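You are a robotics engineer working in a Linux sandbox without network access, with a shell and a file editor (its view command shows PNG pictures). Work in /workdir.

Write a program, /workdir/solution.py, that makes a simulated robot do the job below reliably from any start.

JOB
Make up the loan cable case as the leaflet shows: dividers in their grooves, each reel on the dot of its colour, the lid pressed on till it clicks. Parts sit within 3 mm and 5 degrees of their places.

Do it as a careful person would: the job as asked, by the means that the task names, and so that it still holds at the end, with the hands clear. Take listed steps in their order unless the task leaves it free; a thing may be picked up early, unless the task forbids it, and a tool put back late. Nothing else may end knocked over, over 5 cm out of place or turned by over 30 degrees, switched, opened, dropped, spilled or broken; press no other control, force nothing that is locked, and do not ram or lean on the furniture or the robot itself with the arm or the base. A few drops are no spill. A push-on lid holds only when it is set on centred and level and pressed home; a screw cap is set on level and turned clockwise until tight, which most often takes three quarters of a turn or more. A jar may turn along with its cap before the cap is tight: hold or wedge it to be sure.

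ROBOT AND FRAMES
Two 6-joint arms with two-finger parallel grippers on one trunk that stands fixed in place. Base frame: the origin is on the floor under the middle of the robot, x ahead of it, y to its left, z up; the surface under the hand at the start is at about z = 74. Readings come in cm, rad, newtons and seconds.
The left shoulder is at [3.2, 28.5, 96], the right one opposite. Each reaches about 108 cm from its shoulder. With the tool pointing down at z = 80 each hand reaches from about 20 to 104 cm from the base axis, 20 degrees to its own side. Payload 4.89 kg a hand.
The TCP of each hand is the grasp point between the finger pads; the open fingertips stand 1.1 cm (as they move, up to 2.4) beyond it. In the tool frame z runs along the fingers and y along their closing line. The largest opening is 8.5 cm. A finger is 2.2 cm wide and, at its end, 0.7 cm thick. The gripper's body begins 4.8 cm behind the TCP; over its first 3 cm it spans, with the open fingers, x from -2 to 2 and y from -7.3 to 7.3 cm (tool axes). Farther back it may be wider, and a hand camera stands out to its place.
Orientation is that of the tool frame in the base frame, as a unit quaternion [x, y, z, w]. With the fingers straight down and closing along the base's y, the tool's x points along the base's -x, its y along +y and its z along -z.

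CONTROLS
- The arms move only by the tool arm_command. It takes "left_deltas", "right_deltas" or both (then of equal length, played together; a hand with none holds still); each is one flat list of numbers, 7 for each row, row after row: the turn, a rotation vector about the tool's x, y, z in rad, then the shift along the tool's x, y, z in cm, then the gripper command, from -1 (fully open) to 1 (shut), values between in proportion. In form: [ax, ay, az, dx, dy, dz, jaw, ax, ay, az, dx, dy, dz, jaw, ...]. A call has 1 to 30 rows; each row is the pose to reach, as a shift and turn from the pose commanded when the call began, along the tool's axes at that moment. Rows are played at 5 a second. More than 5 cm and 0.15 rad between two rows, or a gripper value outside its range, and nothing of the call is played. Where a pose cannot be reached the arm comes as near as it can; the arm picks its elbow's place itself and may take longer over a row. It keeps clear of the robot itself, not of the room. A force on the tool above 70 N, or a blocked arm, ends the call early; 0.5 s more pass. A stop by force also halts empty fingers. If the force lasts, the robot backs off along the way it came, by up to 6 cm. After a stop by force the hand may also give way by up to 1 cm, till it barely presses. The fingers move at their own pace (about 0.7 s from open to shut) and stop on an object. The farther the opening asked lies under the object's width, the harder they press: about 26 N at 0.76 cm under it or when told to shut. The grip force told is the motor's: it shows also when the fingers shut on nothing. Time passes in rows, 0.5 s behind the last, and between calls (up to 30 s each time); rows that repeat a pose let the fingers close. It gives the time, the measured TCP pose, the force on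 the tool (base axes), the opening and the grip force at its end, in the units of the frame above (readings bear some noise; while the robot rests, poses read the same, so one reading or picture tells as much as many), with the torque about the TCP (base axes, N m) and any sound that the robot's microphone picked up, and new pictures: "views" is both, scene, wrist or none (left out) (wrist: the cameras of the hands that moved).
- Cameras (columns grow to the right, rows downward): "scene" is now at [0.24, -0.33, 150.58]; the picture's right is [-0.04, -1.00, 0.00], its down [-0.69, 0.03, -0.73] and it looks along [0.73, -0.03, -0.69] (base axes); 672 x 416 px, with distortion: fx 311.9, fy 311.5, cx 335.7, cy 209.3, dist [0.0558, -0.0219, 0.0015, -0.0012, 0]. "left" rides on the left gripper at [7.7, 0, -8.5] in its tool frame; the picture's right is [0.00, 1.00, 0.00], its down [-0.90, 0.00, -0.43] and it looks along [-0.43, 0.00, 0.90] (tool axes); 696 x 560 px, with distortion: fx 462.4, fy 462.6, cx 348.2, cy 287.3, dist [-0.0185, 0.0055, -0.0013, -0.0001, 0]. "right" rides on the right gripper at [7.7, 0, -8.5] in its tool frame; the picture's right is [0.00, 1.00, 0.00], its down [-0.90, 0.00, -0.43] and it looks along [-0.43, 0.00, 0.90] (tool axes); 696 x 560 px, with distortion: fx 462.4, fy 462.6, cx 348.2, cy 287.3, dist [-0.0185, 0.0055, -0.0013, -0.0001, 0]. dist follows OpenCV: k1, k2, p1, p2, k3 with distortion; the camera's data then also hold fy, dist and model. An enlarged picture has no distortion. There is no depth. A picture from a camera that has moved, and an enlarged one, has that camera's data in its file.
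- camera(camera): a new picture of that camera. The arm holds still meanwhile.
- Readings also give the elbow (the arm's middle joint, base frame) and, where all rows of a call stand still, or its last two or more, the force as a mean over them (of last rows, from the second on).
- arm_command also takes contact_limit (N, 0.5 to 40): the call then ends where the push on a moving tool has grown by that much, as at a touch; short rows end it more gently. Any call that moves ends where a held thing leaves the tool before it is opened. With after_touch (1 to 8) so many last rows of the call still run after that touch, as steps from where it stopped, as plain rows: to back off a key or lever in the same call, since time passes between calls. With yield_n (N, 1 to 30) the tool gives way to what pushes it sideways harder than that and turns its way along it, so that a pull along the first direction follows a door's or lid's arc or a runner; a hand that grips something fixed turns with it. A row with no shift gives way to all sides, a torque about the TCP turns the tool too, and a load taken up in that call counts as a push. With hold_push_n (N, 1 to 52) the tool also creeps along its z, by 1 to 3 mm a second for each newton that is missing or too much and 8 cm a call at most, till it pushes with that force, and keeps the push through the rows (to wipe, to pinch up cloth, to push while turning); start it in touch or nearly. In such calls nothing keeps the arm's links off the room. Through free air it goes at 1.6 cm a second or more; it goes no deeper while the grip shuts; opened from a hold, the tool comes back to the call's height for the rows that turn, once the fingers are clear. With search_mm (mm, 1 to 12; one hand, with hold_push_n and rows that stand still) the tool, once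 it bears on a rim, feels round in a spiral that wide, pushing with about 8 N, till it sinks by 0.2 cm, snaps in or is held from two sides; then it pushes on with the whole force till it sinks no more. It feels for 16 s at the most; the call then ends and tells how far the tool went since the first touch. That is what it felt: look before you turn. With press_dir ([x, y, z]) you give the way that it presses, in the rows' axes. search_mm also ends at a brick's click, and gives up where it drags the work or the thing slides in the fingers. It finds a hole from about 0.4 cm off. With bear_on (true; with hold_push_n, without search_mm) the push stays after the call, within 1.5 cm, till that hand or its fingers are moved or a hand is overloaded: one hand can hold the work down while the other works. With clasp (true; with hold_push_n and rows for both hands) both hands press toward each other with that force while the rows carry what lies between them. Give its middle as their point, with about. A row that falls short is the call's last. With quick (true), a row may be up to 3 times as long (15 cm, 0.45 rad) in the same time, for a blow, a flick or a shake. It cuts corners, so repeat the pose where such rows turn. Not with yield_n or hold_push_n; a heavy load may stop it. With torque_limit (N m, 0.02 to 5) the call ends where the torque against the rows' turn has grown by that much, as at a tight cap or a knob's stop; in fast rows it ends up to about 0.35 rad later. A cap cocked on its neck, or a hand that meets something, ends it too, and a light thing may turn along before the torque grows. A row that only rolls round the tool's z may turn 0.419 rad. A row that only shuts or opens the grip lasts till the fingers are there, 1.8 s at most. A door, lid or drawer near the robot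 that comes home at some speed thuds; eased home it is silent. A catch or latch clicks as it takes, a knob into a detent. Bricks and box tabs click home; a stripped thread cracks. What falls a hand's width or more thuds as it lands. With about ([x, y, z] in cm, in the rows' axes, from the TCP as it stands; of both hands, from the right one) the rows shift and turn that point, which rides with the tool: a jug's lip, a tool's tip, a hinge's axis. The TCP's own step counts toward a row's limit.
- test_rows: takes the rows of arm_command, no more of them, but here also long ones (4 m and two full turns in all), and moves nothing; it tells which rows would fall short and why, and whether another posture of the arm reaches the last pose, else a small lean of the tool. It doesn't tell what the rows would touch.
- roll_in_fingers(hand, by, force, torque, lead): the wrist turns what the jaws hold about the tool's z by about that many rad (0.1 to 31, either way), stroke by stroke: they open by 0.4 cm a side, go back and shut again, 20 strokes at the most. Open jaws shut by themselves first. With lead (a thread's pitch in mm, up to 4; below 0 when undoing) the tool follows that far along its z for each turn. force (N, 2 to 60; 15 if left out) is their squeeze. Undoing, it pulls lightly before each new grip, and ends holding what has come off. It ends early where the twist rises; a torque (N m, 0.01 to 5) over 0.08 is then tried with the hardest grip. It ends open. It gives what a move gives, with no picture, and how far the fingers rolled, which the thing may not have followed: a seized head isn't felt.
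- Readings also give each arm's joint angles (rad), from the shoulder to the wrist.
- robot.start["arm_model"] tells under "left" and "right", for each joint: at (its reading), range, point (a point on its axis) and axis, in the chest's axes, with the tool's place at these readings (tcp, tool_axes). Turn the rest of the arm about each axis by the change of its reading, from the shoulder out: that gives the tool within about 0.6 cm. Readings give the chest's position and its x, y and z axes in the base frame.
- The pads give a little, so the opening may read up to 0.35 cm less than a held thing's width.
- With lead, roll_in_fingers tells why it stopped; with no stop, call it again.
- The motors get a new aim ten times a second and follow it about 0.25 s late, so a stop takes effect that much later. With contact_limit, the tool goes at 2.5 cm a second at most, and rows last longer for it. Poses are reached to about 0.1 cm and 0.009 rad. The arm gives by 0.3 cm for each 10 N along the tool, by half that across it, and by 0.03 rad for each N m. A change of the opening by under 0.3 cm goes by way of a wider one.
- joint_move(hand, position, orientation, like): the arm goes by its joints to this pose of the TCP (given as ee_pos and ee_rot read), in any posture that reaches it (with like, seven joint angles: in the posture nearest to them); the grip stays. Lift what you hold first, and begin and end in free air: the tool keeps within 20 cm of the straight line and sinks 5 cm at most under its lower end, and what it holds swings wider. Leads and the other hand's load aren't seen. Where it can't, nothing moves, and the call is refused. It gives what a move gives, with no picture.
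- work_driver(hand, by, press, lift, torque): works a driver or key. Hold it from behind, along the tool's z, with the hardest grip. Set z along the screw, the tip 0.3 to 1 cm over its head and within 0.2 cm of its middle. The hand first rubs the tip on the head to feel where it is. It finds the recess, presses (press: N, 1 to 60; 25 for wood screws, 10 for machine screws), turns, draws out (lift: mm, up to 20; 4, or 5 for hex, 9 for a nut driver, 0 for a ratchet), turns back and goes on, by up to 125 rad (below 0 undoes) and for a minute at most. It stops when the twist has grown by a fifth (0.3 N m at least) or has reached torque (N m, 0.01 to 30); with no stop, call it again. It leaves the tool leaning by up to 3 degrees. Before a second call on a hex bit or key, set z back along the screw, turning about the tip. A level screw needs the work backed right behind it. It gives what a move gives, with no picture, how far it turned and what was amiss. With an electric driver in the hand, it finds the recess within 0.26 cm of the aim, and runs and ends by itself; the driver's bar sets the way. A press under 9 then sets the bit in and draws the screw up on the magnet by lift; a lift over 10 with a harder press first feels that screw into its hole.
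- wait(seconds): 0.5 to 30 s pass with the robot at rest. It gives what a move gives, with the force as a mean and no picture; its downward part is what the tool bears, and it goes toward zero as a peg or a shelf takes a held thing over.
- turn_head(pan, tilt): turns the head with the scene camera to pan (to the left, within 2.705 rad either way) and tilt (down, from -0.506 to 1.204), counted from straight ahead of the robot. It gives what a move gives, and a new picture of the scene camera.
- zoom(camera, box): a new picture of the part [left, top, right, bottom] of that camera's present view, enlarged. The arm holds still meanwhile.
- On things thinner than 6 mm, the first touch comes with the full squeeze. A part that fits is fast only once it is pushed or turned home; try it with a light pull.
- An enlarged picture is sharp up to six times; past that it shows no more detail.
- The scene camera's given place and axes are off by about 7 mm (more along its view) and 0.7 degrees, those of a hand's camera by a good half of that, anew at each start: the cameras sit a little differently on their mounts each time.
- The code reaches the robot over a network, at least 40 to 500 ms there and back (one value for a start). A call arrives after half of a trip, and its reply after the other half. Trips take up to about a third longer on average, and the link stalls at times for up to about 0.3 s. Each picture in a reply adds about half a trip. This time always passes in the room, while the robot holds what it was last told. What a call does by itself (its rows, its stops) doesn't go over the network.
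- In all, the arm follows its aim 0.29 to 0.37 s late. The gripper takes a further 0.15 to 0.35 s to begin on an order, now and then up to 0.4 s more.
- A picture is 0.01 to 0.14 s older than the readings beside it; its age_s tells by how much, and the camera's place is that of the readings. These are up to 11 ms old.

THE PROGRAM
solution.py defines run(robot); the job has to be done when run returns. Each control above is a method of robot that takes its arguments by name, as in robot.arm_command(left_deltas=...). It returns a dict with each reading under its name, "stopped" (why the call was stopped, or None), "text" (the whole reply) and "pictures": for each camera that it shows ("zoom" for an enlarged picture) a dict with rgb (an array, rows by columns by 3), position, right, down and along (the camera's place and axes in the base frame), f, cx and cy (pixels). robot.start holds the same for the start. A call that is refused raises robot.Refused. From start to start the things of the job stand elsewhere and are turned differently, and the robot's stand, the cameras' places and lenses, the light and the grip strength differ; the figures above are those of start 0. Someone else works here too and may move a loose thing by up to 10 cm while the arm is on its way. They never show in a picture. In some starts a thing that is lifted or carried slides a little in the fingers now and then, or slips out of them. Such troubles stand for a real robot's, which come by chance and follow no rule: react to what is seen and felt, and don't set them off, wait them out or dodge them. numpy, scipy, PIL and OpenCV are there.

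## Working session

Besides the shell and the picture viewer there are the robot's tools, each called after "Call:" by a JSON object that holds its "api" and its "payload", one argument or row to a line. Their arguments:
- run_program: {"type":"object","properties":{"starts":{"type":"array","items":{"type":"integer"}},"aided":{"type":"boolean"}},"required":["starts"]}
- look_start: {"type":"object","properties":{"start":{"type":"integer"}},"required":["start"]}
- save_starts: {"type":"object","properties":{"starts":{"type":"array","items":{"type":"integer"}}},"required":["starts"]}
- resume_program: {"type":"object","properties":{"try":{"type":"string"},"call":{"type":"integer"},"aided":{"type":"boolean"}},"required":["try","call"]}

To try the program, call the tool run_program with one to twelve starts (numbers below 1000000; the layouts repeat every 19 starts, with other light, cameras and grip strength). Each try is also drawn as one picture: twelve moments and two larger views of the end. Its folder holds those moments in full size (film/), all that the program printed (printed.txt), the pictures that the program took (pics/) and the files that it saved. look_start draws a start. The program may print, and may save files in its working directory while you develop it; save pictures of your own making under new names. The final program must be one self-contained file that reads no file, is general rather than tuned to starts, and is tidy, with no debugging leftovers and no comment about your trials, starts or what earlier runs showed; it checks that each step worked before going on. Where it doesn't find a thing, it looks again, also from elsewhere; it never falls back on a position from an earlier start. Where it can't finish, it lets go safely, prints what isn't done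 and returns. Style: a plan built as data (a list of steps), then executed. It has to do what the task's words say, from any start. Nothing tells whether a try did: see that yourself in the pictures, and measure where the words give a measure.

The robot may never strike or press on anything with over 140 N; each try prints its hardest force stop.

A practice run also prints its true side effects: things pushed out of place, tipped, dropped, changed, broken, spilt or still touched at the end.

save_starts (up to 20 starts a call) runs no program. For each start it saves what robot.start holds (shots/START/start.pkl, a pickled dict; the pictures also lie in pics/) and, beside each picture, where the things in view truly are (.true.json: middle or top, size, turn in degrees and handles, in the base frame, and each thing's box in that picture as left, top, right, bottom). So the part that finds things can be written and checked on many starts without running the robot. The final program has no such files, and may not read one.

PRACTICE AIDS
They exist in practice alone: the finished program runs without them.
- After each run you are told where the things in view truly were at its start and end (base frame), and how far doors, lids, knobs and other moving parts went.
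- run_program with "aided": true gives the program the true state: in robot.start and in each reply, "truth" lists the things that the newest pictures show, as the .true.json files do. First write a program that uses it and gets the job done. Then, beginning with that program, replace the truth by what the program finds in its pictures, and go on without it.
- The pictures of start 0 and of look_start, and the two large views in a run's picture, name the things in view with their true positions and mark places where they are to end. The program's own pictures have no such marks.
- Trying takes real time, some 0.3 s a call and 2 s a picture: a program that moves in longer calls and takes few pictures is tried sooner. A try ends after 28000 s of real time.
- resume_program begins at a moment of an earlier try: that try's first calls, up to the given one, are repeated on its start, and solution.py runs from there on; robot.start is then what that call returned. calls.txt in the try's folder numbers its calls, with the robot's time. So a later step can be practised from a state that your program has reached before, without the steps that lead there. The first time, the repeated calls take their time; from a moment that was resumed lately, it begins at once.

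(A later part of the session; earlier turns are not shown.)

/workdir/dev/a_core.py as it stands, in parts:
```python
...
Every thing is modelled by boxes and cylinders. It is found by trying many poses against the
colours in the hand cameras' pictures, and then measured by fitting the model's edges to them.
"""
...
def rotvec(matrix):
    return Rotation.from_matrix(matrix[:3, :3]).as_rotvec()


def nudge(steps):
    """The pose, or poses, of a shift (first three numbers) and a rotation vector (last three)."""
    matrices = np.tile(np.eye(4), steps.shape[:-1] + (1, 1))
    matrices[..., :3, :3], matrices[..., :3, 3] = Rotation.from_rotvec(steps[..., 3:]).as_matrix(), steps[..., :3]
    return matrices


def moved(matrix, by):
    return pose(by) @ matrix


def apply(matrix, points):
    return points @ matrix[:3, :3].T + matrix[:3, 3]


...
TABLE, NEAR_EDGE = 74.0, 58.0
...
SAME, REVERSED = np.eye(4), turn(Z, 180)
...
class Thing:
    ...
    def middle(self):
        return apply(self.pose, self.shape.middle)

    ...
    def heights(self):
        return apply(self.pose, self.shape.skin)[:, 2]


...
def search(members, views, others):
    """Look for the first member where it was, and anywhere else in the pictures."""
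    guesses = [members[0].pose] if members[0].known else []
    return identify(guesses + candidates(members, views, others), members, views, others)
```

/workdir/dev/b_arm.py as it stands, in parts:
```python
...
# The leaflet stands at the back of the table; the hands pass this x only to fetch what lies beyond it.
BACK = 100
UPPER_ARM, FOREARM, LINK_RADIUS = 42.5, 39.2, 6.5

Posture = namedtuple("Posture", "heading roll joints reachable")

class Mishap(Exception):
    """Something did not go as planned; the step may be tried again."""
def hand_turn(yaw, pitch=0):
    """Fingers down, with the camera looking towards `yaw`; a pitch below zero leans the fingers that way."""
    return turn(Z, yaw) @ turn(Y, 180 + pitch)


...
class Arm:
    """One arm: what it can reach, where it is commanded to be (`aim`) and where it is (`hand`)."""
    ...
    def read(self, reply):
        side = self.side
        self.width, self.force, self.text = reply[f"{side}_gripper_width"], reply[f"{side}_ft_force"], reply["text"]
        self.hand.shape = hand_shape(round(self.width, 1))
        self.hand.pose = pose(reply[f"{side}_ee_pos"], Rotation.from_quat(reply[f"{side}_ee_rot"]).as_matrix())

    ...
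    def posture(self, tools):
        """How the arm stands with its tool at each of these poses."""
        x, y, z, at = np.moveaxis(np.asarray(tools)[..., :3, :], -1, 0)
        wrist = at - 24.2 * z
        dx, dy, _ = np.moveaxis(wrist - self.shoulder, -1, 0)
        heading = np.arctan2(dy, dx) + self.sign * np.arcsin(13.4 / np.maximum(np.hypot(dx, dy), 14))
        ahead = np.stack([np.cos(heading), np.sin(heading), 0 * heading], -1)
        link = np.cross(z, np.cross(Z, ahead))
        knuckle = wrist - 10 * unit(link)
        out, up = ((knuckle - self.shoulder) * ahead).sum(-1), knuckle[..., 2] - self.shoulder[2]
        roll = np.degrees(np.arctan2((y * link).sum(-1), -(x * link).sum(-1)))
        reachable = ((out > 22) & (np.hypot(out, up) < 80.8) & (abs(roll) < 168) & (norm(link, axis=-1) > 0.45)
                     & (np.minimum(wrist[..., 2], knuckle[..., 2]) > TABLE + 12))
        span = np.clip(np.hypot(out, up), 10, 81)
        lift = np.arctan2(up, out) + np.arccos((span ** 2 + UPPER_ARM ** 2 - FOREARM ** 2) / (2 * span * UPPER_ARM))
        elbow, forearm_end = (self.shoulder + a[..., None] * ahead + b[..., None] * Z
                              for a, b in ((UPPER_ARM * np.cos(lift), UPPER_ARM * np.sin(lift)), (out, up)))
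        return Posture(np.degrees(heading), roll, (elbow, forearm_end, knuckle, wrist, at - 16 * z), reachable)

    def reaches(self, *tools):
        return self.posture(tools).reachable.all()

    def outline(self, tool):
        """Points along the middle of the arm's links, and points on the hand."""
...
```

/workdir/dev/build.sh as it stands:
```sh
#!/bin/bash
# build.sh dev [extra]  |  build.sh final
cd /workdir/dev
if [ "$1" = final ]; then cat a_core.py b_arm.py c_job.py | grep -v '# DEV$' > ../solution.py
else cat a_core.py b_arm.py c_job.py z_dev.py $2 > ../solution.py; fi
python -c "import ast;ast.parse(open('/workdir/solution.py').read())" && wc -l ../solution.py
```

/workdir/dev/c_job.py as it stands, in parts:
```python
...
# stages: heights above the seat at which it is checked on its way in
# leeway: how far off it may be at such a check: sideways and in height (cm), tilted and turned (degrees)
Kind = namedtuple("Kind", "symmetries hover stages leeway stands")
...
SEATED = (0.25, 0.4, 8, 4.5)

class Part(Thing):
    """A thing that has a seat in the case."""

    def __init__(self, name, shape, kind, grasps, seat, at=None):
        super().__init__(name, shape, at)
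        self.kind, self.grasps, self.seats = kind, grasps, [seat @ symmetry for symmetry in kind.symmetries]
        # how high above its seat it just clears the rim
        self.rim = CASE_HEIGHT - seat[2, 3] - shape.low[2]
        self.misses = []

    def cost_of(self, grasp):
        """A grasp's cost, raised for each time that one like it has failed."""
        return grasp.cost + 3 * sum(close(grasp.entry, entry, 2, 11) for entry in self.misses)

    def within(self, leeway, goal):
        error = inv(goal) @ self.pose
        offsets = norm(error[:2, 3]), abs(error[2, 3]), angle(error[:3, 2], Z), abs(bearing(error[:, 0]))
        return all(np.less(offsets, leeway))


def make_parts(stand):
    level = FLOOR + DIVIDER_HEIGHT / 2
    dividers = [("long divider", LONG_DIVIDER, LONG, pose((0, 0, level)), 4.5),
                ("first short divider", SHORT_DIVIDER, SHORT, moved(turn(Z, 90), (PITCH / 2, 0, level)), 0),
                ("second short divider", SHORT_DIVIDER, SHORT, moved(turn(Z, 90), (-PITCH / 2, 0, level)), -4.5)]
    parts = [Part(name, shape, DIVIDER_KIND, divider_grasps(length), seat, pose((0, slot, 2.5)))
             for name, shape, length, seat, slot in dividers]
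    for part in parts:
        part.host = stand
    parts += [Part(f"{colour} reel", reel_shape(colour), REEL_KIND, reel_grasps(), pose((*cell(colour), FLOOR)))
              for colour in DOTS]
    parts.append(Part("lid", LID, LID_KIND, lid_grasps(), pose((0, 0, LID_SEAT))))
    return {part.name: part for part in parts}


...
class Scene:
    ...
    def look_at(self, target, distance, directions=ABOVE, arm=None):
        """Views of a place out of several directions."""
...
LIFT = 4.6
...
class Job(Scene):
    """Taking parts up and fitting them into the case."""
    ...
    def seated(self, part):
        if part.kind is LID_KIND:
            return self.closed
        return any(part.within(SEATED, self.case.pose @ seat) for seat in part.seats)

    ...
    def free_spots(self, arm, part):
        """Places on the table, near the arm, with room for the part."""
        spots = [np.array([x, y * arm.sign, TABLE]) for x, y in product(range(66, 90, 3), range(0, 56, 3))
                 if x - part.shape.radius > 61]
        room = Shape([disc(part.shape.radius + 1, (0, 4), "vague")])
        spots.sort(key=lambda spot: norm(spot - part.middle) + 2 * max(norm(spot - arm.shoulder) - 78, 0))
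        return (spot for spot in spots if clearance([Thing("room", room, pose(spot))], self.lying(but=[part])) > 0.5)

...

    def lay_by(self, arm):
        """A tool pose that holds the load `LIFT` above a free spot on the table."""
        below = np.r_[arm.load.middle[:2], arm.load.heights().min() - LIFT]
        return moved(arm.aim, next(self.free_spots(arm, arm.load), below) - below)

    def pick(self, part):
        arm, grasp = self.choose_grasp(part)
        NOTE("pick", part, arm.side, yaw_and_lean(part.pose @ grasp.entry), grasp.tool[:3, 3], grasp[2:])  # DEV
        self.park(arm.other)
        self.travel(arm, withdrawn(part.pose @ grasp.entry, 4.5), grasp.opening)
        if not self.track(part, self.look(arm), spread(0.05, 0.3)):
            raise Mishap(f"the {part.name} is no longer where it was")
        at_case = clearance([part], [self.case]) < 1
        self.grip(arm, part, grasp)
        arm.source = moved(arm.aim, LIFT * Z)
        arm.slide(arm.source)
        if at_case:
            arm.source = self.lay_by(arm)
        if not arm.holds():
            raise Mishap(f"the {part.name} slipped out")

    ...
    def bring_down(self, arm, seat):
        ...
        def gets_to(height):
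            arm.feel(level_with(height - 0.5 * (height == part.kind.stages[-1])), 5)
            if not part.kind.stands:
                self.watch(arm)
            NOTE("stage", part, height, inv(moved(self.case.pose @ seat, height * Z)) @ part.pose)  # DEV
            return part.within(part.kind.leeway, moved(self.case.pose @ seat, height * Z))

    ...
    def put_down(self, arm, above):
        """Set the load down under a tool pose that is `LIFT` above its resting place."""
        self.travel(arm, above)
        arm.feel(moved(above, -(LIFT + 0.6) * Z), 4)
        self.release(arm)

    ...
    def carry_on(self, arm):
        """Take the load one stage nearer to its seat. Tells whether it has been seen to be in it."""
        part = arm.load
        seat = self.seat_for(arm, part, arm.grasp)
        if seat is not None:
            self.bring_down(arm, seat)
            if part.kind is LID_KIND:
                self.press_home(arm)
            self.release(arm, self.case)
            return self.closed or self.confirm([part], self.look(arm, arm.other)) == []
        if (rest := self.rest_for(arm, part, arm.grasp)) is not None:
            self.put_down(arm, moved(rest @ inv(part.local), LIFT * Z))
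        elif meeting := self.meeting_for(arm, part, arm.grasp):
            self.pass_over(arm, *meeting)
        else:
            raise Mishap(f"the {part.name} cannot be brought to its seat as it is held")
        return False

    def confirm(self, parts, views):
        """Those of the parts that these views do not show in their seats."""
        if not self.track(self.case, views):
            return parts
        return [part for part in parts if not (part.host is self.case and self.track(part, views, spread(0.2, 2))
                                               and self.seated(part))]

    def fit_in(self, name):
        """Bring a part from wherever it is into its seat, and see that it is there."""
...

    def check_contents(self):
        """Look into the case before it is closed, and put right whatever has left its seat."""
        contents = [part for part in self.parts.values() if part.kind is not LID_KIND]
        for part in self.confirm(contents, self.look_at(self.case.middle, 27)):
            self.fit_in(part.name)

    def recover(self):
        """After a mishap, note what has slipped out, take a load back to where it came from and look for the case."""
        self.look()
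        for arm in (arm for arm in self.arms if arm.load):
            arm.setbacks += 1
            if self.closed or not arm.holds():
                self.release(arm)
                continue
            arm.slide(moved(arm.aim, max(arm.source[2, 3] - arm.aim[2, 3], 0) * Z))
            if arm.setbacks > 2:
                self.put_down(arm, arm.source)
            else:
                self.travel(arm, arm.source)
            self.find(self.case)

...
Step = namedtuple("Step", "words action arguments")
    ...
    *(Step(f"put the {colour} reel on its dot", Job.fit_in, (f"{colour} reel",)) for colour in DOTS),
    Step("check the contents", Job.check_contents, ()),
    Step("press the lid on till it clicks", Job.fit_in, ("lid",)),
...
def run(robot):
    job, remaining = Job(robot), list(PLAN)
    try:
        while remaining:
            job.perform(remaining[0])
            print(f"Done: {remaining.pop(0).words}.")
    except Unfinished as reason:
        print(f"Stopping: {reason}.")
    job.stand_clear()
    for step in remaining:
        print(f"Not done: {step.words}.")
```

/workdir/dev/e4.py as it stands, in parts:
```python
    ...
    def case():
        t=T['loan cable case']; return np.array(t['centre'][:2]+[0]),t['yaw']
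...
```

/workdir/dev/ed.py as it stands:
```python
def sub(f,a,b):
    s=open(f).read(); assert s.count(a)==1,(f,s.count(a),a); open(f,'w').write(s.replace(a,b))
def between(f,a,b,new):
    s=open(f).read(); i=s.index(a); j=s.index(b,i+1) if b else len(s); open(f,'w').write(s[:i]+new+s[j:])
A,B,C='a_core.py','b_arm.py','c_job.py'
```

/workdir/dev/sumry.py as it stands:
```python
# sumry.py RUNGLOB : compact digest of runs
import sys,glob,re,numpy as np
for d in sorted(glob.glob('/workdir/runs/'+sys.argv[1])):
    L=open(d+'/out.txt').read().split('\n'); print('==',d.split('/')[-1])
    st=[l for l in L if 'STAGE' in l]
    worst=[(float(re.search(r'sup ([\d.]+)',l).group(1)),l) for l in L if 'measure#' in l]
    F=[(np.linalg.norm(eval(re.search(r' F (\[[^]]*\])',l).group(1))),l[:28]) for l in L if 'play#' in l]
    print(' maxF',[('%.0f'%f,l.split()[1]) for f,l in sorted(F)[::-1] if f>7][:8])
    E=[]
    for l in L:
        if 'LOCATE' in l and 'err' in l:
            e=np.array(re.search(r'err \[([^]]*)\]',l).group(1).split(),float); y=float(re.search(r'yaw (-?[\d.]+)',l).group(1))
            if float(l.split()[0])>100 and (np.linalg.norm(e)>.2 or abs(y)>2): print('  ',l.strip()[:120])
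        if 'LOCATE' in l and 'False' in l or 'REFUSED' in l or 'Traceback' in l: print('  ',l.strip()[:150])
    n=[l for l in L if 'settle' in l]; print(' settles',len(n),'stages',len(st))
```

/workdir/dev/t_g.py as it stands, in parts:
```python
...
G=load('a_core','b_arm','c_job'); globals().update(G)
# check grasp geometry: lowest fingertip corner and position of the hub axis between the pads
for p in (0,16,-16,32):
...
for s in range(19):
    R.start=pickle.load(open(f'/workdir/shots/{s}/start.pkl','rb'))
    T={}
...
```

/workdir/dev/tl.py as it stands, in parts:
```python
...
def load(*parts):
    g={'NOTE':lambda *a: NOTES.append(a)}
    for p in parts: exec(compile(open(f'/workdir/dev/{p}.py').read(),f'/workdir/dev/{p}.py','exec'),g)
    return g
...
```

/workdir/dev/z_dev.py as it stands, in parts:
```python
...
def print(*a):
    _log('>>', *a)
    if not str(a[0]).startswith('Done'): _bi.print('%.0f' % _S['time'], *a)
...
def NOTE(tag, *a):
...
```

View /workdir/pics/all.png

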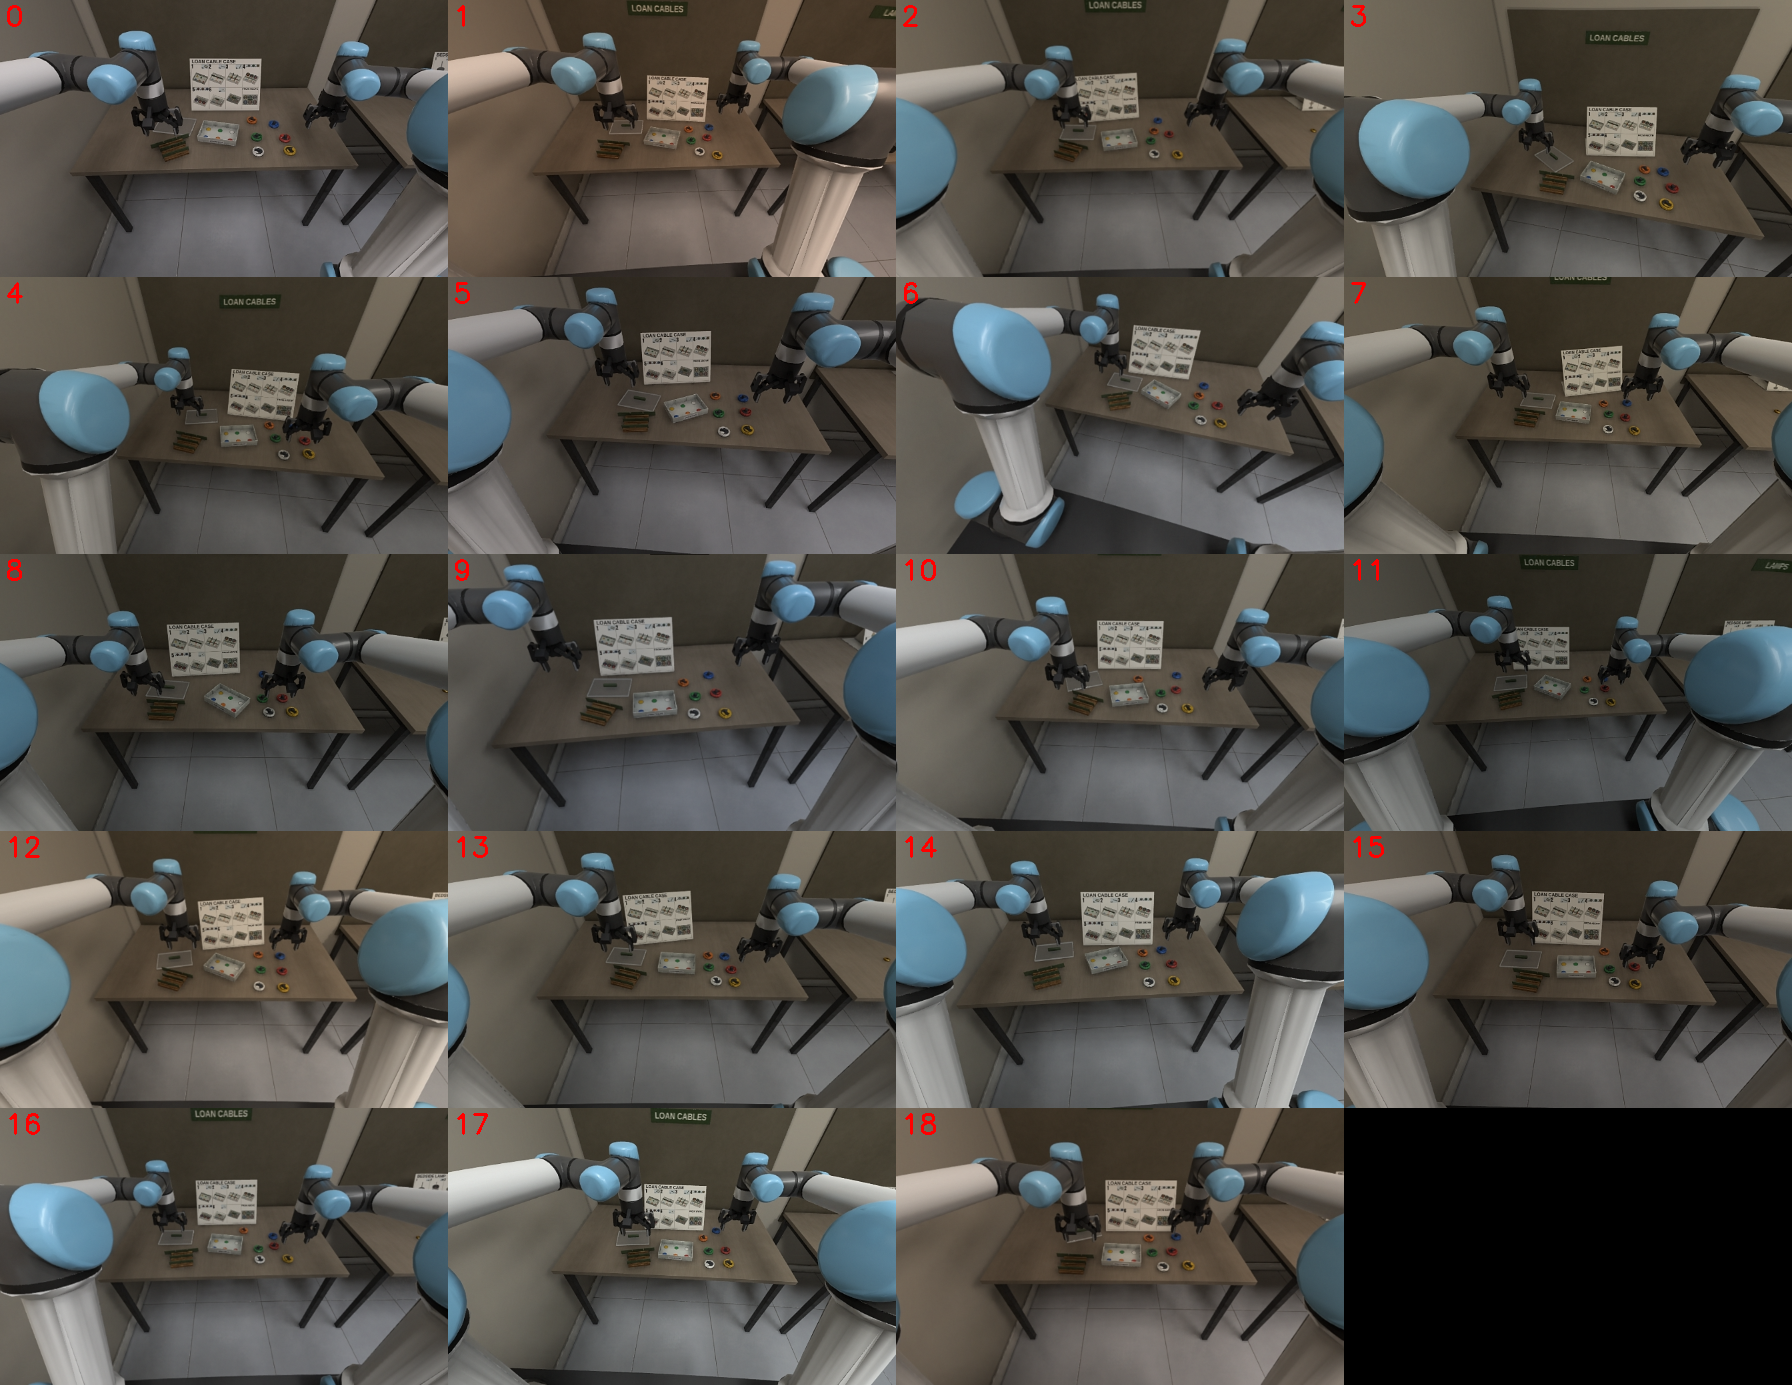

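```bash
cd /workdir/dev && cat > t_wall.py <<'E'
from tl import *
G=load('a_core'); globals().update(G)
exec(open('b_arm.py').read(), G); globals().update(G)
import pickle
class R: start=pickle.load(open('/workdir/shots/12/start.pkl','rb'))
a=Arm(R,'left')
tool=moved(hand_turn(58)@nudge(np.r_[0,0,0,np.radians([12,25,0])]),(72.12,49.75,81.6))
p=a.posture(tool); print(p.heading,p.roll); print(np.round(p.joints,1))
# top-down warp at floor level and table level
ims=[]
for s in (0,3,5,9,12,14,16,18):
    pic=pickle.load(open(f'/workdir/shots/{s}/start.pkl','rb'))['pictures']['scene']
    Rm=np.column_stack([pic['right'],pic['down'],pic['along']]); o=np.array(pic['position'])
    row=[]
    for z in (0,74):
        xs,ys=np.meshgrid(np.arange(160,20,-0.5),np.arange(110,-110,-0.5),indexing='ij')
        P=(np.stack([xs,ys,xs*0+z],-1)-o)@Rm
        uv,_=cv2.projectPoints(P.reshape(-1,3),np.zeros(3),np.zeros(3),np.array([[pic['f'],0,pic['cx']],[0,pic['fy'],pic['cy']],[0,0,1]]),np.array(pic['dist'],float))
        im=cv2.remap(pic['rgb'][...,::-1].astype(np.uint8),uv.reshape(*xs.shape,2).astype(np.float32),None,cv2.INTER_LINEAR)
        im=cv2.convertScaleAbs(im,alpha=1.6)
        for y in (80,70,60,0,-60): 
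            for yy in range(0,280,8): cv2.circle(im,(int((110-y)*2),yy),0,(0,255,255),1)
        for x in (60,100,120): 
            for xx in range(0,440,8): cv2.circle(im,(xx,int((160-x)*2)),0,(0,255,0),1)
        cv2.putText(im,f'{s} z{z}',(300,20),0,0.6,(0,0,255),2); row.append(im)
    ims.append(np.hstack(row))
cv2.imwrite('/workdir/pics/d.png',np.vstack([np.hstack(ims[i:i+2]) for i in range(0,8,2)]))
E
python t_wall.py; sed -n 596,604p ../runs/013_start12/out.txt | cut -c1-200
```

```text
26.74367841257575 -27.985237831116102
[[ 30.3  54.3 128.6]
 [ 58.8  68.6 105.8]
 [ 64.8  56.6 105.8]
 [ 73.4  60.9 103. ]
 [ 72.9  57.1  95.8]]
 860.3 >> Trying again: the long divider cannot be made out in the fingers.
 863.9     play#443 l 1  [83.61 -4.24 83.83] yaw -136 [-0. 32.] e [ 0.   -0.03  0.  ] 0.2 w 0.26 F [0.2, 0.5, -0.6]  
 868.1     play#444 l 17  [77.87 23.58 83.66] yaw -36 [ 7. 28.] e [ 0.14 -0.14 -0.32] 0.4 w 0.26 F [-0.1, -0.5, 0.1]  
 872.1     play#445 l 16  [72.11 49.68 83.  ] yaw 58 [13. 24.] e [-0.1  -0.23 -0.38] 0.4 w 0.26 F [0.0, -0.7, 0.4]  
 875.7     play#446 l 14 {'contact_limit': 4} [72.29 49.93 78.74] yaw 59 [13. 24.] e [0.08 0.02 0.56] 0.5 w 0.31 F [0.4, 0.2, 1.0] stopped in row 14 (left hand): the force on the tool changed by as mu
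 877.5     play#447 l 3  [72.22 49.92 78.74] yaw 59 [13. 24.] e [0.02 0.04 0.  ] 0.5 w 1.63 F [-0.8, 0.1, -0.7]  
 879.9     play#448 l 3  [72.12 49.75 81.6 ] yaw 58 [12. 25.] e [-0.21 -1.96 -0.69] 0.8 w 1.63 F [0.0, -0.5, 0.4] stopped in row 3 (left hand): the arm was blocked (forearm on something out 
 879.9 >> Trying again: the left arm stopped short: stopped in row 3 (left hand): the arm was blocked (forearm on something outside); the commanded pose is now the measured one.
 885.6     play#450 l 15  [58.02 38.04 98.19] yaw -0 [0. 0.] e [0.02 0.04 0.19] 0.2 w 8.52 F [-0.7, 0.0, 1.0]  
```

View /workdir/pics/d.png

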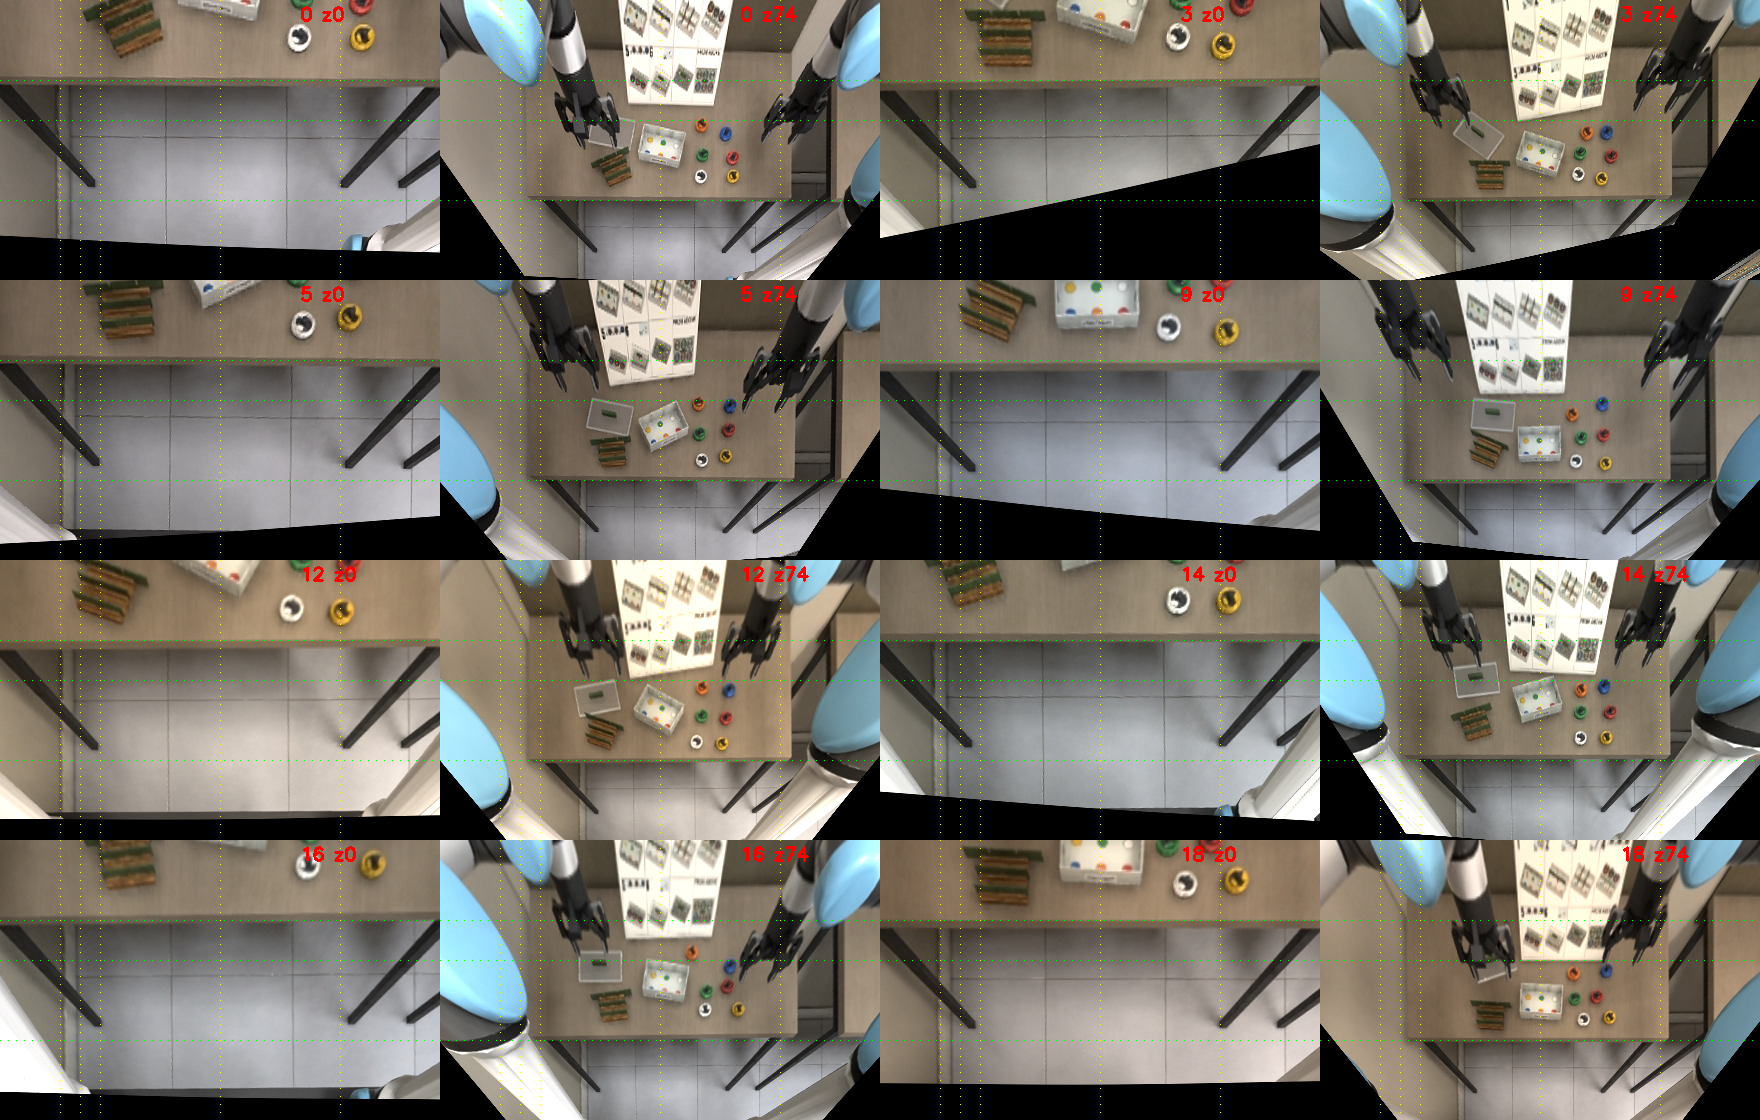

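```bash
cd /workdir/dev && cat > t_wall2.py <<'E'
from tl import *
import re,glob
G=load('a_core'); exec(open('b_arm.py').read(), G); globals().update(G)
import pickle
class R: start=pickle.load(open('/workdir/shots/12/start.pkl','rb'))
A={'l':Arm(R,'left'),'r':Arm(R,'right')}
for d in sorted(glob.glob('/workdir/runs/0[01][03679]*')):
    try: L=open(d+'/out.txt').read().split('\n')
    except: continue
    out={'l':[],'r':[]}
    for l in L:
        m=re.search(r'play#\d+ (\w) \d+ (?:\{.*?\})? *\[([^]]*)\] yaw (-?\d+) \[([^]]*)\]',l)
        if m:
            tool=moved(hand_turn(float(m[3]))@nudge(np.r_[0,0,0,np.radians(np.array(m[4].split(),float)),0]),np.array(m[2].split(),float))
            j=np.array(A[m[1]].posture(tool).joints)
            out[m[1]].append((round(float(abs(j[:,1]).max()),1),float(l.split()[0])))
    print(d[-12:],{k:sorted(v)[::-1][:4] for k,v in out.items()})
E
python t_wall2.py
```

```text
s/006_start1 {'l': [], 'r': []}
s/006_start2 {'l': [], 'r': []}
s/006_start3 {'l': [], 'r': []}
s/006_start4 {'l': [], 'r': []}
s/006_start5 {'l': [], 'r': []}
s/006_start6 {'l': [], 'r': []}
s/006_start7 {'l': [], 'r': []}
s/006_start8 {'l': [], 'r': []}
/007_start10 {'l': [], 'r': []}
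/007_start11 {'l': [], 'r': []}
/007_start13 {'l': [], 'r': []}
s/007_start9 {'l': [], 'r': []}
s/009_start5 {'l': [(51.0, 339.3), (50.9, 337.8), (50.9, 335.9), (50.8, 331.8)], 'r': [(49.3, 161.6), (49.3, 93.0), (49.3, 2.2), (49.2, 351.9)]}
s/009_start9 {'l': [(49.9, 780.4), (49.6, 293.5), (49.5, 39.7), (49.4, 522.3)], 'r': [(49.4, 378.2), (49.4, 306.9), (49.3, 1.9), (49.2, 787.8)]}
s/010_start5 {'l': [(49.3, 844.3), (49.3, 558.5), (49.3, 434.1), (49.3, 386.2)], 'r': [(49.3, 965.4), (49.3, 210.4), (49.3, 147.2), (49.3, 92.1)]}
s/010_start9 {'l': [(49.5, 40.1), (49.3, 1001.3), (49.3, 650.4), (49.3, 421.2)], 'r': [(49.4, 149.7), (49.3, 997.5), (49.3, 1.9), (49.2, 206.0)]}
s/013_start0 {'l': [(49.7, 323.6), (49.5, 692.0), (49.4, 430.1), (49.4, 379.7)], 'r': [(49.5, 91.1), (49.4, 639.4), (49.4, 206.7), (49.3, 696.1)]}
/013_start12 {'l': [(69.3, 1232.5), (69.1, 1270.8), (69.0, 1235.2), (68.7, 1263.9)], 'r': [(49.6, 847.9), (49.5, 1210.4), (49.5, 797.0), (49.4, 1278.6)]}
s/013_start4 {'l': [(49.4, 711.8), (49.4, 622.2), (49.4, 519.2), (49.4, 471.1)], 'r': [(49.4, 681.9), (49.4, 424.6), (49.4, 222.6), (49.4, 93.2)]}
s/013_start9 {'l': [(49.6, 294.6), (49.5, 410.4), (49.4, 621.0), (49.4, 564.8)], 'r': [(52.4, 569.2), (49.5, 653.8), (49.4, 717.3), (49.4, 228.1)]}
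```

```bash
cd /workdir/dev && cat > /tmp/e.py <<'E'
from ed import *
sub(B,'''BACK = 100
''','''BACK = 100
# A wall runs beside the table; the middles of the arms' links stay within this y.
SIDE = 64
''')
between(B,'''        reachable = ((out > 22)''','''    def reaches(self''','''        span = np.clip(np.hypot(out, up), 10, 81)
        lift = np.arctan2(up, out) + np.arccos((span ** 2 + UPPER_ARM ** 2 - FOREARM ** 2) / (2 * span * UPPER_ARM))
        elbow, forearm_end = (self.shoulder + a[..., None] * ahead + b[..., None] * Z
                              for a, b in ((UPPER_ARM * np.cos(lift), UPPER_ARM * np.sin(lift)), (out, up)))
        joints = np.array([elbow, forearm_end, knuckle, wrist, at - 16 * z])
        reachable = ((out > 22) & (span < 80.8) & (abs(roll) < 168) & (norm(link, axis=-1) > 0.45)
                     & (joints[:-1, ..., 2].min(0) > TABLE + 12) & (abs(joints[..., 1]).max(0) < SIDE))
        return Posture(np.degrees(heading), roll, joints, reachable)

''')
between(C,'''# leeway: how far''','''class Part(''','''# leeway: how far off it may be, sideways and in height (cm) and about its x, y and z (degrees)
Kind = namedtuple("Kind", "symmetries hover stages leeway stands")
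DIVIDER_KIND = Kind((SAME, REVERSED), 1.3, (2.6, 0), (0.25, 0.4, 15, 2, 2.5), False)
REEL_KIND = Kind((SAME,), 1.3, (0,), (0.25, 0.4, 7, 7, 3.7), True)
LID_KIND = Kind((SAME, REVERSED), 5, (0.1,), (0.3, 0.4, 2, 2, 2), True)
# Parts are judged by the point that the cameras see best: a divider's top edge, the top of a reel's coil.
DATUM = 1.3 * Z


''')
between(C,'''    def within(self, leeway, goal):''','''def make_parts''','''    def is_at(self, goal):
        error = inv(goal) @ self.pose
        shift = apply(error, DATUM) - DATUM
        return all(np.r_[norm(shift[:2]), abs(shift[2]), abs(np.degrees(rotvec(error)))] < self.kind.leeway)


''')
sub(C,'any(part.within(SEATED, self.case.pose @ seat)','any(part.is_at(self.case.pose @ seat)')
sub(C,'part.within(part.kind.leeway, moved(','part.is_at(moved(')
between(C,'''    def check_contents(self):''','''    def recover(self):''','''    def check_reels(self):
        """Look into the case before it is closed, and put right any reel that has been pushed off its dot."""
        reels = [part for part in self.parts.values() if part.kind is REEL_KIND]
        for part in self.confirm(reels, self.look_at(self.case.middle, 27)):
            self.fit_in(part.name)

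''')
sub(C,'Step("check the contents", Job.check_contents, ()),','Step("check that the reels are still on their dots", Job.check_reels, ()),')
sub(C,'range(0, 56, 3))','range(0, 49, 3))')
between(C,'''    def lay_by(self, arm):''','''    def pick(self, part):''','''    def lay_by(self, arm):
        """A tool pose that holds the load `LIFT` above a free spot on the table."""
        below = np.r_[arm.load.middle[:2], arm.load.heights().min() - LIFT]
        tools = (moved(arm.aim, spot - below) for spot in self.free_spots(arm, arm.load))
        return next((tool for tool in tools if arm.reaches(tool, moved(tool, -LIFT * Z))), arm.aim)

''')
sub(C,'''        else:
            raise Mishap(f"the {part.name} cannot be brought to its seat as it is held")
''','''        else:
            self.put_down(arm, arm.source)
''')
sub(C,'''    except Unfinished as reason:
''','''    except Exception as reason:
        NOTE("stop", _tb.format_exc())  # DEV
''')
E
PYTHONPATH=. python /tmp/e.py && ./build.sh dev
```

```text
1611 ../solution.py
```

Call:
{"api": "run_program", "payload": {
  "starts": [12,14,15,16,17,18],
  "aided": true
}}

```text
start 12: the program ran to its end; ended at 723 s after 392 calls; force stops 0; side effects: none; picture: runs/014_start12/film.png
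truly, at the start (base frame, cm): loan cable case middle [83.1, 0.4, 75.8], turned -119.0 degrees; yellow cable reel middle [67.6, -30.8, 75.4], turned -148.0 degrees; green cable reel middle [81.6, -20.7, 75.4], turned -47.0 degrees; white cable reel middle [68.4, -18.1, 75.4], turned 60.0 degrees; blue cable reel middle [94.3, -34.7, 75.4], turned 125.0 degrees; orange cable reel middle [95.5, -21.1, 75.4], turned -130.0 degrees; red cable reel middle [80.4, -32.8, 75.4], turned -52.0 degrees; long divider middle [77.3, 27.0, 76.5], turned -110.0 degrees; short divider middle [68.8, 30.1, 76.5], turned -110.0 degrees; short divider middle [73.0, 28.5, 76.5], turned -110.0 degrees; clear case lid middle [91.4, 31.3, 75.3], turned -79.0 degrees; divider stand middle [73.0, 28.5, 75.0], turned -110.0 degrees
truly, at the end (base frame, cm): loan cable case middle [83.0, 0.4, 75.8], turned -118.0 degrees; yellow cable reel middle [89.2, 4.6, 75.8], turned -119.0 degrees; green cable reel middle [85.7, -1.2, 75.8], turned -116.0 degrees; white cable reel middle [82.7, -7.2, 75.8], turned -118.0 degrees; blue cable reel middle [83.2, 7.6, 75.8], turned -118.0 degrees; orange cable reel middle [80.1, 2.0, 75.8], turned -119.0 degrees; red cable reel middle [76.9, -3.9, 75.8], turned -121.0 degrees; long divider middle [83.0, 0.4, 75.7], turned -118.0 degrees; short divider middle [84.6, 3.3, 75.7], turned 152.0 degrees; short divider middle [81.4, -2.6, 75.7], turned 152.0 degrees; clear case lid middle [83.0, 0.4, 78.2], turned -118.0 degrees; divider stand middle [73.4, 28.4, 75.0], turned -109.0 degrees
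376 Trying again: the green reel slipped out.
END t=722 calls=392 pics=102 cpu=45

start 14: the program ran to its end; ended at 672 s after 389 calls; force stops 0; side effects: none; picture: runs/014_start14/film.png
truly, at the start (base frame, cm): loan cable case middle [86.3, -0.1, 75.8], turned -73.0 degrees; yellow cable reel middle [68.9, -33.6, 75.4], turned -160.0 degrees; green cable reel middle [81.5, -21.0, 75.4], turned -50.0 degrees; white cable reel middle [68.7, -21.0, 75.4], turned 65.0 degrees; blue cable reel middle [94.2, -32.9, 75.4], turned 127.0 degrees; orange cable reel middle [92.3, -21.4, 75.4], turned -153.0 degrees; red cable reel middle [81.6, -35.6, 75.4], turned -44.0 degrees; long divider middle [79.6, 31.2, 76.5], turned -72.0 degrees; short divider middle [71.0, 28.4, 76.5], turned -72.0 degrees; short divider middle [75.3, 29.8, 76.5], turned -72.0 degrees; clear case lid middle [97.4, 29.4, 75.3], turned -83.0 degrees; divider stand middle [75.3, 29.8, 75.0], turned -72.0 degrees
truly, at the end (base frame, cm): loan cable case middle [86.0, -0.1, 75.8], turned -74.0 degrees; yellow cable reel middle [87.3, 7.3, 75.8], turned -73.0 degrees; green cable reel middle [89.3, 0.7, 75.8], turned -74.0 degrees; white cable reel middle [91.0, -5.8, 75.8], turned -74.0 degrees; blue cable reel middle [81.0, 5.3, 75.8], turned -73.0 degrees; orange cable reel middle [82.7, -1.1, 75.8], turned -75.0 degrees; red cable reel middle [84.5, -7.4, 75.8], turned -73.0 degrees; long divider middle [86.0, -0.1, 75.7], turned -74.0 degrees; short divider middle [85.1, 3.0, 75.7], turned 16.0 degrees; short divider middle [86.9, -3.3, 75.7], turned -164.0 degrees; clear case lid middle [86.0, -0.1, 78.2], turned -74.0 degrees; divider stand middle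 [75.3, 29.8, 75.0], turned -72.0 degrees
138 The long divider caught on its way in; lifting it again.
END t=672 calls=389 pics=103 cpu=46

start 15: the program ran to its end; ended at 679 s after 371 calls; force stops 0; side effects: none; picture: runs/014_start15/film.png
truly, at the start (base frame, cm): loan cable case middle [81.5, -1.5, 75.8], turned -89.0 degrees; yellow cable reel middle [70.6, -30.9, 75.4], turned -127.0 degrees; green cable reel middle [81.2, -19.5, 75.4], turned -68.0 degrees; white cable reel middle [71.8, -20.9, 75.4], turned 46.0 degrees; blue cable reel middle [94.7, -30.8, 75.4], turned 144.0 degrees; orange cable reel middle [96.2, -18.3, 75.4], turned -121.0 degrees; red cable reel middle [83.5, -33.2, 75.4], turned -58.0 degrees; long divider middle [75.3, 21.5, 76.5], turned -100.0 degrees; short divider middle [66.4, 23.1, 76.5], turned -100.0 degrees; short divider middle [70.8, 22.3, 76.5], turned -100.0 degrees; clear case lid middle [88.5, 29.4, 75.3], turned -92.0 degrees; divider stand middle [70.8, 22.3, 75.0], turned -100.0 degrees
truly, at the end (base frame, cm): loan cable case middle [81.5, -1.6, 75.8], turned -88.0 degrees; yellow cable reel middle [84.6, 5.2, 75.8], turned -89.0 degrees; green cable reel middle [84.8, -1.5, 75.8], turned -88.0 degrees; white cable reel middle [85.2, -8.1, 75.8], turned -88.0 degrees; blue cable reel middle [78.1, 4.9, 75.8], turned -89.0 degrees; orange cable reel middle [78.3, -1.7, 75.8], turned -89.0 degrees; red cable reel middle [78.3, -8.4, 75.8], turned -89.0 degrees; long divider middle [81.5, -1.6, 75.7], turned 92.0 degrees; short divider middle [81.4, 1.7, 75.7], turned -178.0 degrees; short divider middle [81.6, -4.9, 75.7], turned -178.0 degrees; clear case lid middle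 [81.5, -1.6, 78.2], turned -88.0 degrees; divider stand middle [70.9, 22.3, 75.0], turned -100.0 degrees
END t=678 calls=371 pics=99 cpu=46

start 16: the program ran to its end; ended at 1050 s after 541 calls; force stops 0; side effects: none; picture: runs/014_start16/film.png
truly, at the start (base frame, cm): loan cable case middle [85.6, -1.0, 75.8], turned -100.0 degrees; yellow cable reel middle [72.6, -36.3, 75.4], turned -174.0 degrees; green cable reel middle [81.5, -21.0, 75.4], turned -50.0 degrees; white cable reel middle [72.3, -20.2, 75.4], turned 16.0 degrees; blue cable reel middle [93.5, -32.7, 75.4], turned 127.0 degrees; orange cable reel middle [100.3, -13.9, 75.4], turned -145.0 degrees; red cable reel middle [83.8, -31.0, 75.4], turned -38.0 degrees; long divider middle [78.8, 25.1, 76.5], turned -83.0 degrees; short divider middle [69.9, 24.0, 76.5], turned -83.0 degrees; short divider middle [74.3, 24.5, 76.5], turned -83.0 degrees; clear case lid middle [94.8, 31.0, 75.3], turned -90.0 degrees; divider stand middle [74.3, 24.5, 75.0], turned -83.0 degrees
truly, at the end (base frame, cm): loan cable case middle [86.4, -1.4, 75.8], turned -99.0 degrees; yellow cable reel middle [90.7, 4.7, 75.8], turned -100.0 degrees; green cable reel middle [89.7, -1.9, 75.8], turned -102.0 degrees; white cable reel middle [88.6, -8.3, 75.8], turned -99.0 degrees; blue cable reel middle [84.2, 5.8, 75.8], turned -100.0 degrees; orange cable reel middle [83.2, -0.9, 75.8], turned -100.0 degrees; red cable reel middle [82.2, -7.4, 75.8], turned -101.0 degrees; long divider middle [86.4, -1.4, 75.7], turned -99.0 degrees; short divider middle [86.9, 1.8, 75.7], turned -9.0 degrees; short divider middle [85.9, -4.7, 75.7], turned -9.0 degrees; clear case lid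 middle [86.4, -1.4, 78.2], turned -99.0 degrees; divider stand middle [74.5, 24.5, 75.0], turned -84.0 degrees
236 The first short divider caught on its way in; lifting it again.
258 The first short divider caught on its way in; lifting it again.
280 The first short divider caught on its way in; lifting it again.
283 Trying again: the first short divider does not go in.
405 The second short divider caught on its way in; lifting it again.
424 The second short divider caught on its way in; lifting it again.
446 The second short divider caught on its way in; lifting it again.
449 Trying again: the second short divider does not go in.
732 Trying again: the yellow reel slipped out.
END t=1049 calls=541 pics=152 cpu=53

start 17: the program ran to its end; ended at 779 s after 394 calls; force stops 0; side effects: none; picture: runs/014_start17/film.png
truly, at the start (base frame, cm): loan cable case middle [80.2, -0.8, 75.8], turned -94.0 degrees; yellow cable reel middle [71.7, -31.4, 75.4], turned -142.0 degrees; green cable reel middle [81.5, -21.0, 75.4], turned -50.0 degrees; white cable reel middle [70.5, -20.2, 75.4], turned 54.0 degrees; blue cable reel middle [103.1, -28.9, 75.4], turned 114.0 degrees; orange cable reel middle [94.0, -18.8, 75.4], turned -160.0 degrees; red cable reel middle [82.8, -31.7, 75.4], turned -13.0 degrees; long divider middle [77.3, 22.0, 76.5], turned -77.0 degrees; short divider middle [68.5, 20.0, 76.5], turned -77.0 degrees; short divider middle [72.9, 21.0, 76.5], turned -77.0 degrees; clear case lid middle [91.7, 27.8, 75.3], turned -83.0 degrees; divider stand middle [72.9, 21.0, 75.0], turned -77.0 degrees
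truly, at the end (base frame, cm): loan cable case middle [80.0, -0.9, 75.8], turned -95.0 degrees; yellow cable reel middle [83.9, 5.6, 75.8], turned -95.0 degrees; green cable reel middle [83.3, -1.2, 75.8], turned -94.0 degrees; white cable reel middle [82.7, -7.7, 75.8], turned -95.0 degrees; blue cable reel middle [77.3, 6.0, 75.8], turned -94.0 degrees; orange cable reel middle [76.7, -0.6, 75.8], turned -95.0 degrees; red cable reel middle [76.1, -7.2, 75.8], turned -95.0 degrees; long divider middle [80.0, -0.9, 75.7], turned -94.0 degrees; short divider middle [80.3, 2.5, 75.7], turned -5.0 degrees; short divider middle [79.8, -4.2, 75.7], turned -5.0 degrees; clear case lid middle [80.0, -0.9, 78.2], turned -95.0 degrees; divider stand middle [72.9, 21.0, 75.0], turned -78.0 degrees
333 Trying again: the white reel is no longer where it was.
END t=779 calls=394 pics=104 cpu=46

start 18: the program ran to its end; ended at 809 s after 430 calls; force stops 0; side effects: none; picture: runs/014_start18/film.png
truly, at the start (base frame, cm): loan cable case middle [77.7, -1.4, 75.8], turned -93.0 degrees; yellow cable reel middle [70.8, -35.5, 75.4], turned -149.0 degrees; green cable reel middle [80.5, -18.1, 75.4], turned -83.0 degrees; white cable reel middle [69.7, -22.5, 75.4], turned 56.0 degrees; blue cable reel middle [94.3, -34.1, 75.4], turned 137.0 degrees; orange cable reel middle [92.7, -17.6, 75.4], turned -125.0 degrees; red cable reel middle [81.3, -29.1, 75.4], turned -64.0 degrees; long divider middle [75.8, 23.1, 76.5], turned -93.0 degrees; short divider middle [66.8, 23.6, 76.5], turned -93.0 degrees; short divider middle [71.3, 23.4, 76.5], turned -93.0 degrees; clear case lid middle [98.9, 22.8, 75.3], turned -71.0 degrees; divider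 stand middle [71.3, 23.4, 75.0], turned -93.0 degrees
truly, at the end (base frame, cm): loan cable case middle [77.7, -1.5, 75.8], turned -93.0 degrees; yellow cable reel middle [81.5, 5.0, 75.8], turned -98.0 degrees; green cable reel middle [81.1, -1.9, 75.8], turned -93.0 degrees; white cable reel middle [80.7, -8.4, 75.8], turned -93.0 degrees; blue cable reel middle [74.7, 5.2, 75.8], turned -93.0 degrees; orange cable reel middle [74.4, -1.3, 75.8], turned -91.0 degrees; red cable reel middle [74.2, -8.0, 75.8], turned -94.0 degrees; long divider middle [77.8, -1.5, 75.7], turned -93.0 degrees; short divider middle [77.9, 1.8, 75.7], turned 177.0 degrees; short divider middle [77.6, -4.8, 75.7], turned 177.0 degrees; clear case lid middle [77.7, -1.5, 78.2], turned -93.0 degrees; divider stand middle [71.6, 23.4, 75.0], turned -95.0 degrees
END t=809 calls=430 pics=113 cpu=49
```

```bash
cd /workdir/dev && python sumry.py '014_*'
```

```text
== 014_start12
 maxF [('26', 'play#387'), ('25', 'play#386'), ('18', 'play#385'), ('16', 'play#384'), ('9', 'play#383')]
 settles 29 stages 13
== 014_start14
 maxF [('23', 'play#384'), ('18', 'play#383'), ('15', 'play#382'), ('11', 'play#381')]
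 settles 33 stages 14
== 014_start15
 maxF [('25', 'play#366'), ('21', 'play#365'), ('16', 'play#364'), ('13', 'play#363'), ('9', 'play#362')]
 settles 22 stages 13
== 014_start16
 maxF [('23', 'play#536'), ('19', 'play#535'), ('13', 'play#534'), ('10', 'play#533'), ('7', 'play#532')]
   524.6   LOCATE second short divider True err [-0.09  0.14  0.12] yaw -0.6 tilt 3.9/0
 settles 46 stages 26
== 014_start17
 maxF [('23', 'play#389'), ('18', 'play#388'), ('15', 'play#387'), ('8', 'play#386')]
 settles 29 stages 13
== 014_start18
 maxF [('21', 'play#425'), ('20', 'play#424'), ('14', 'play#423'), ('11', 'play#422')]
 settles 30 stages 15
```

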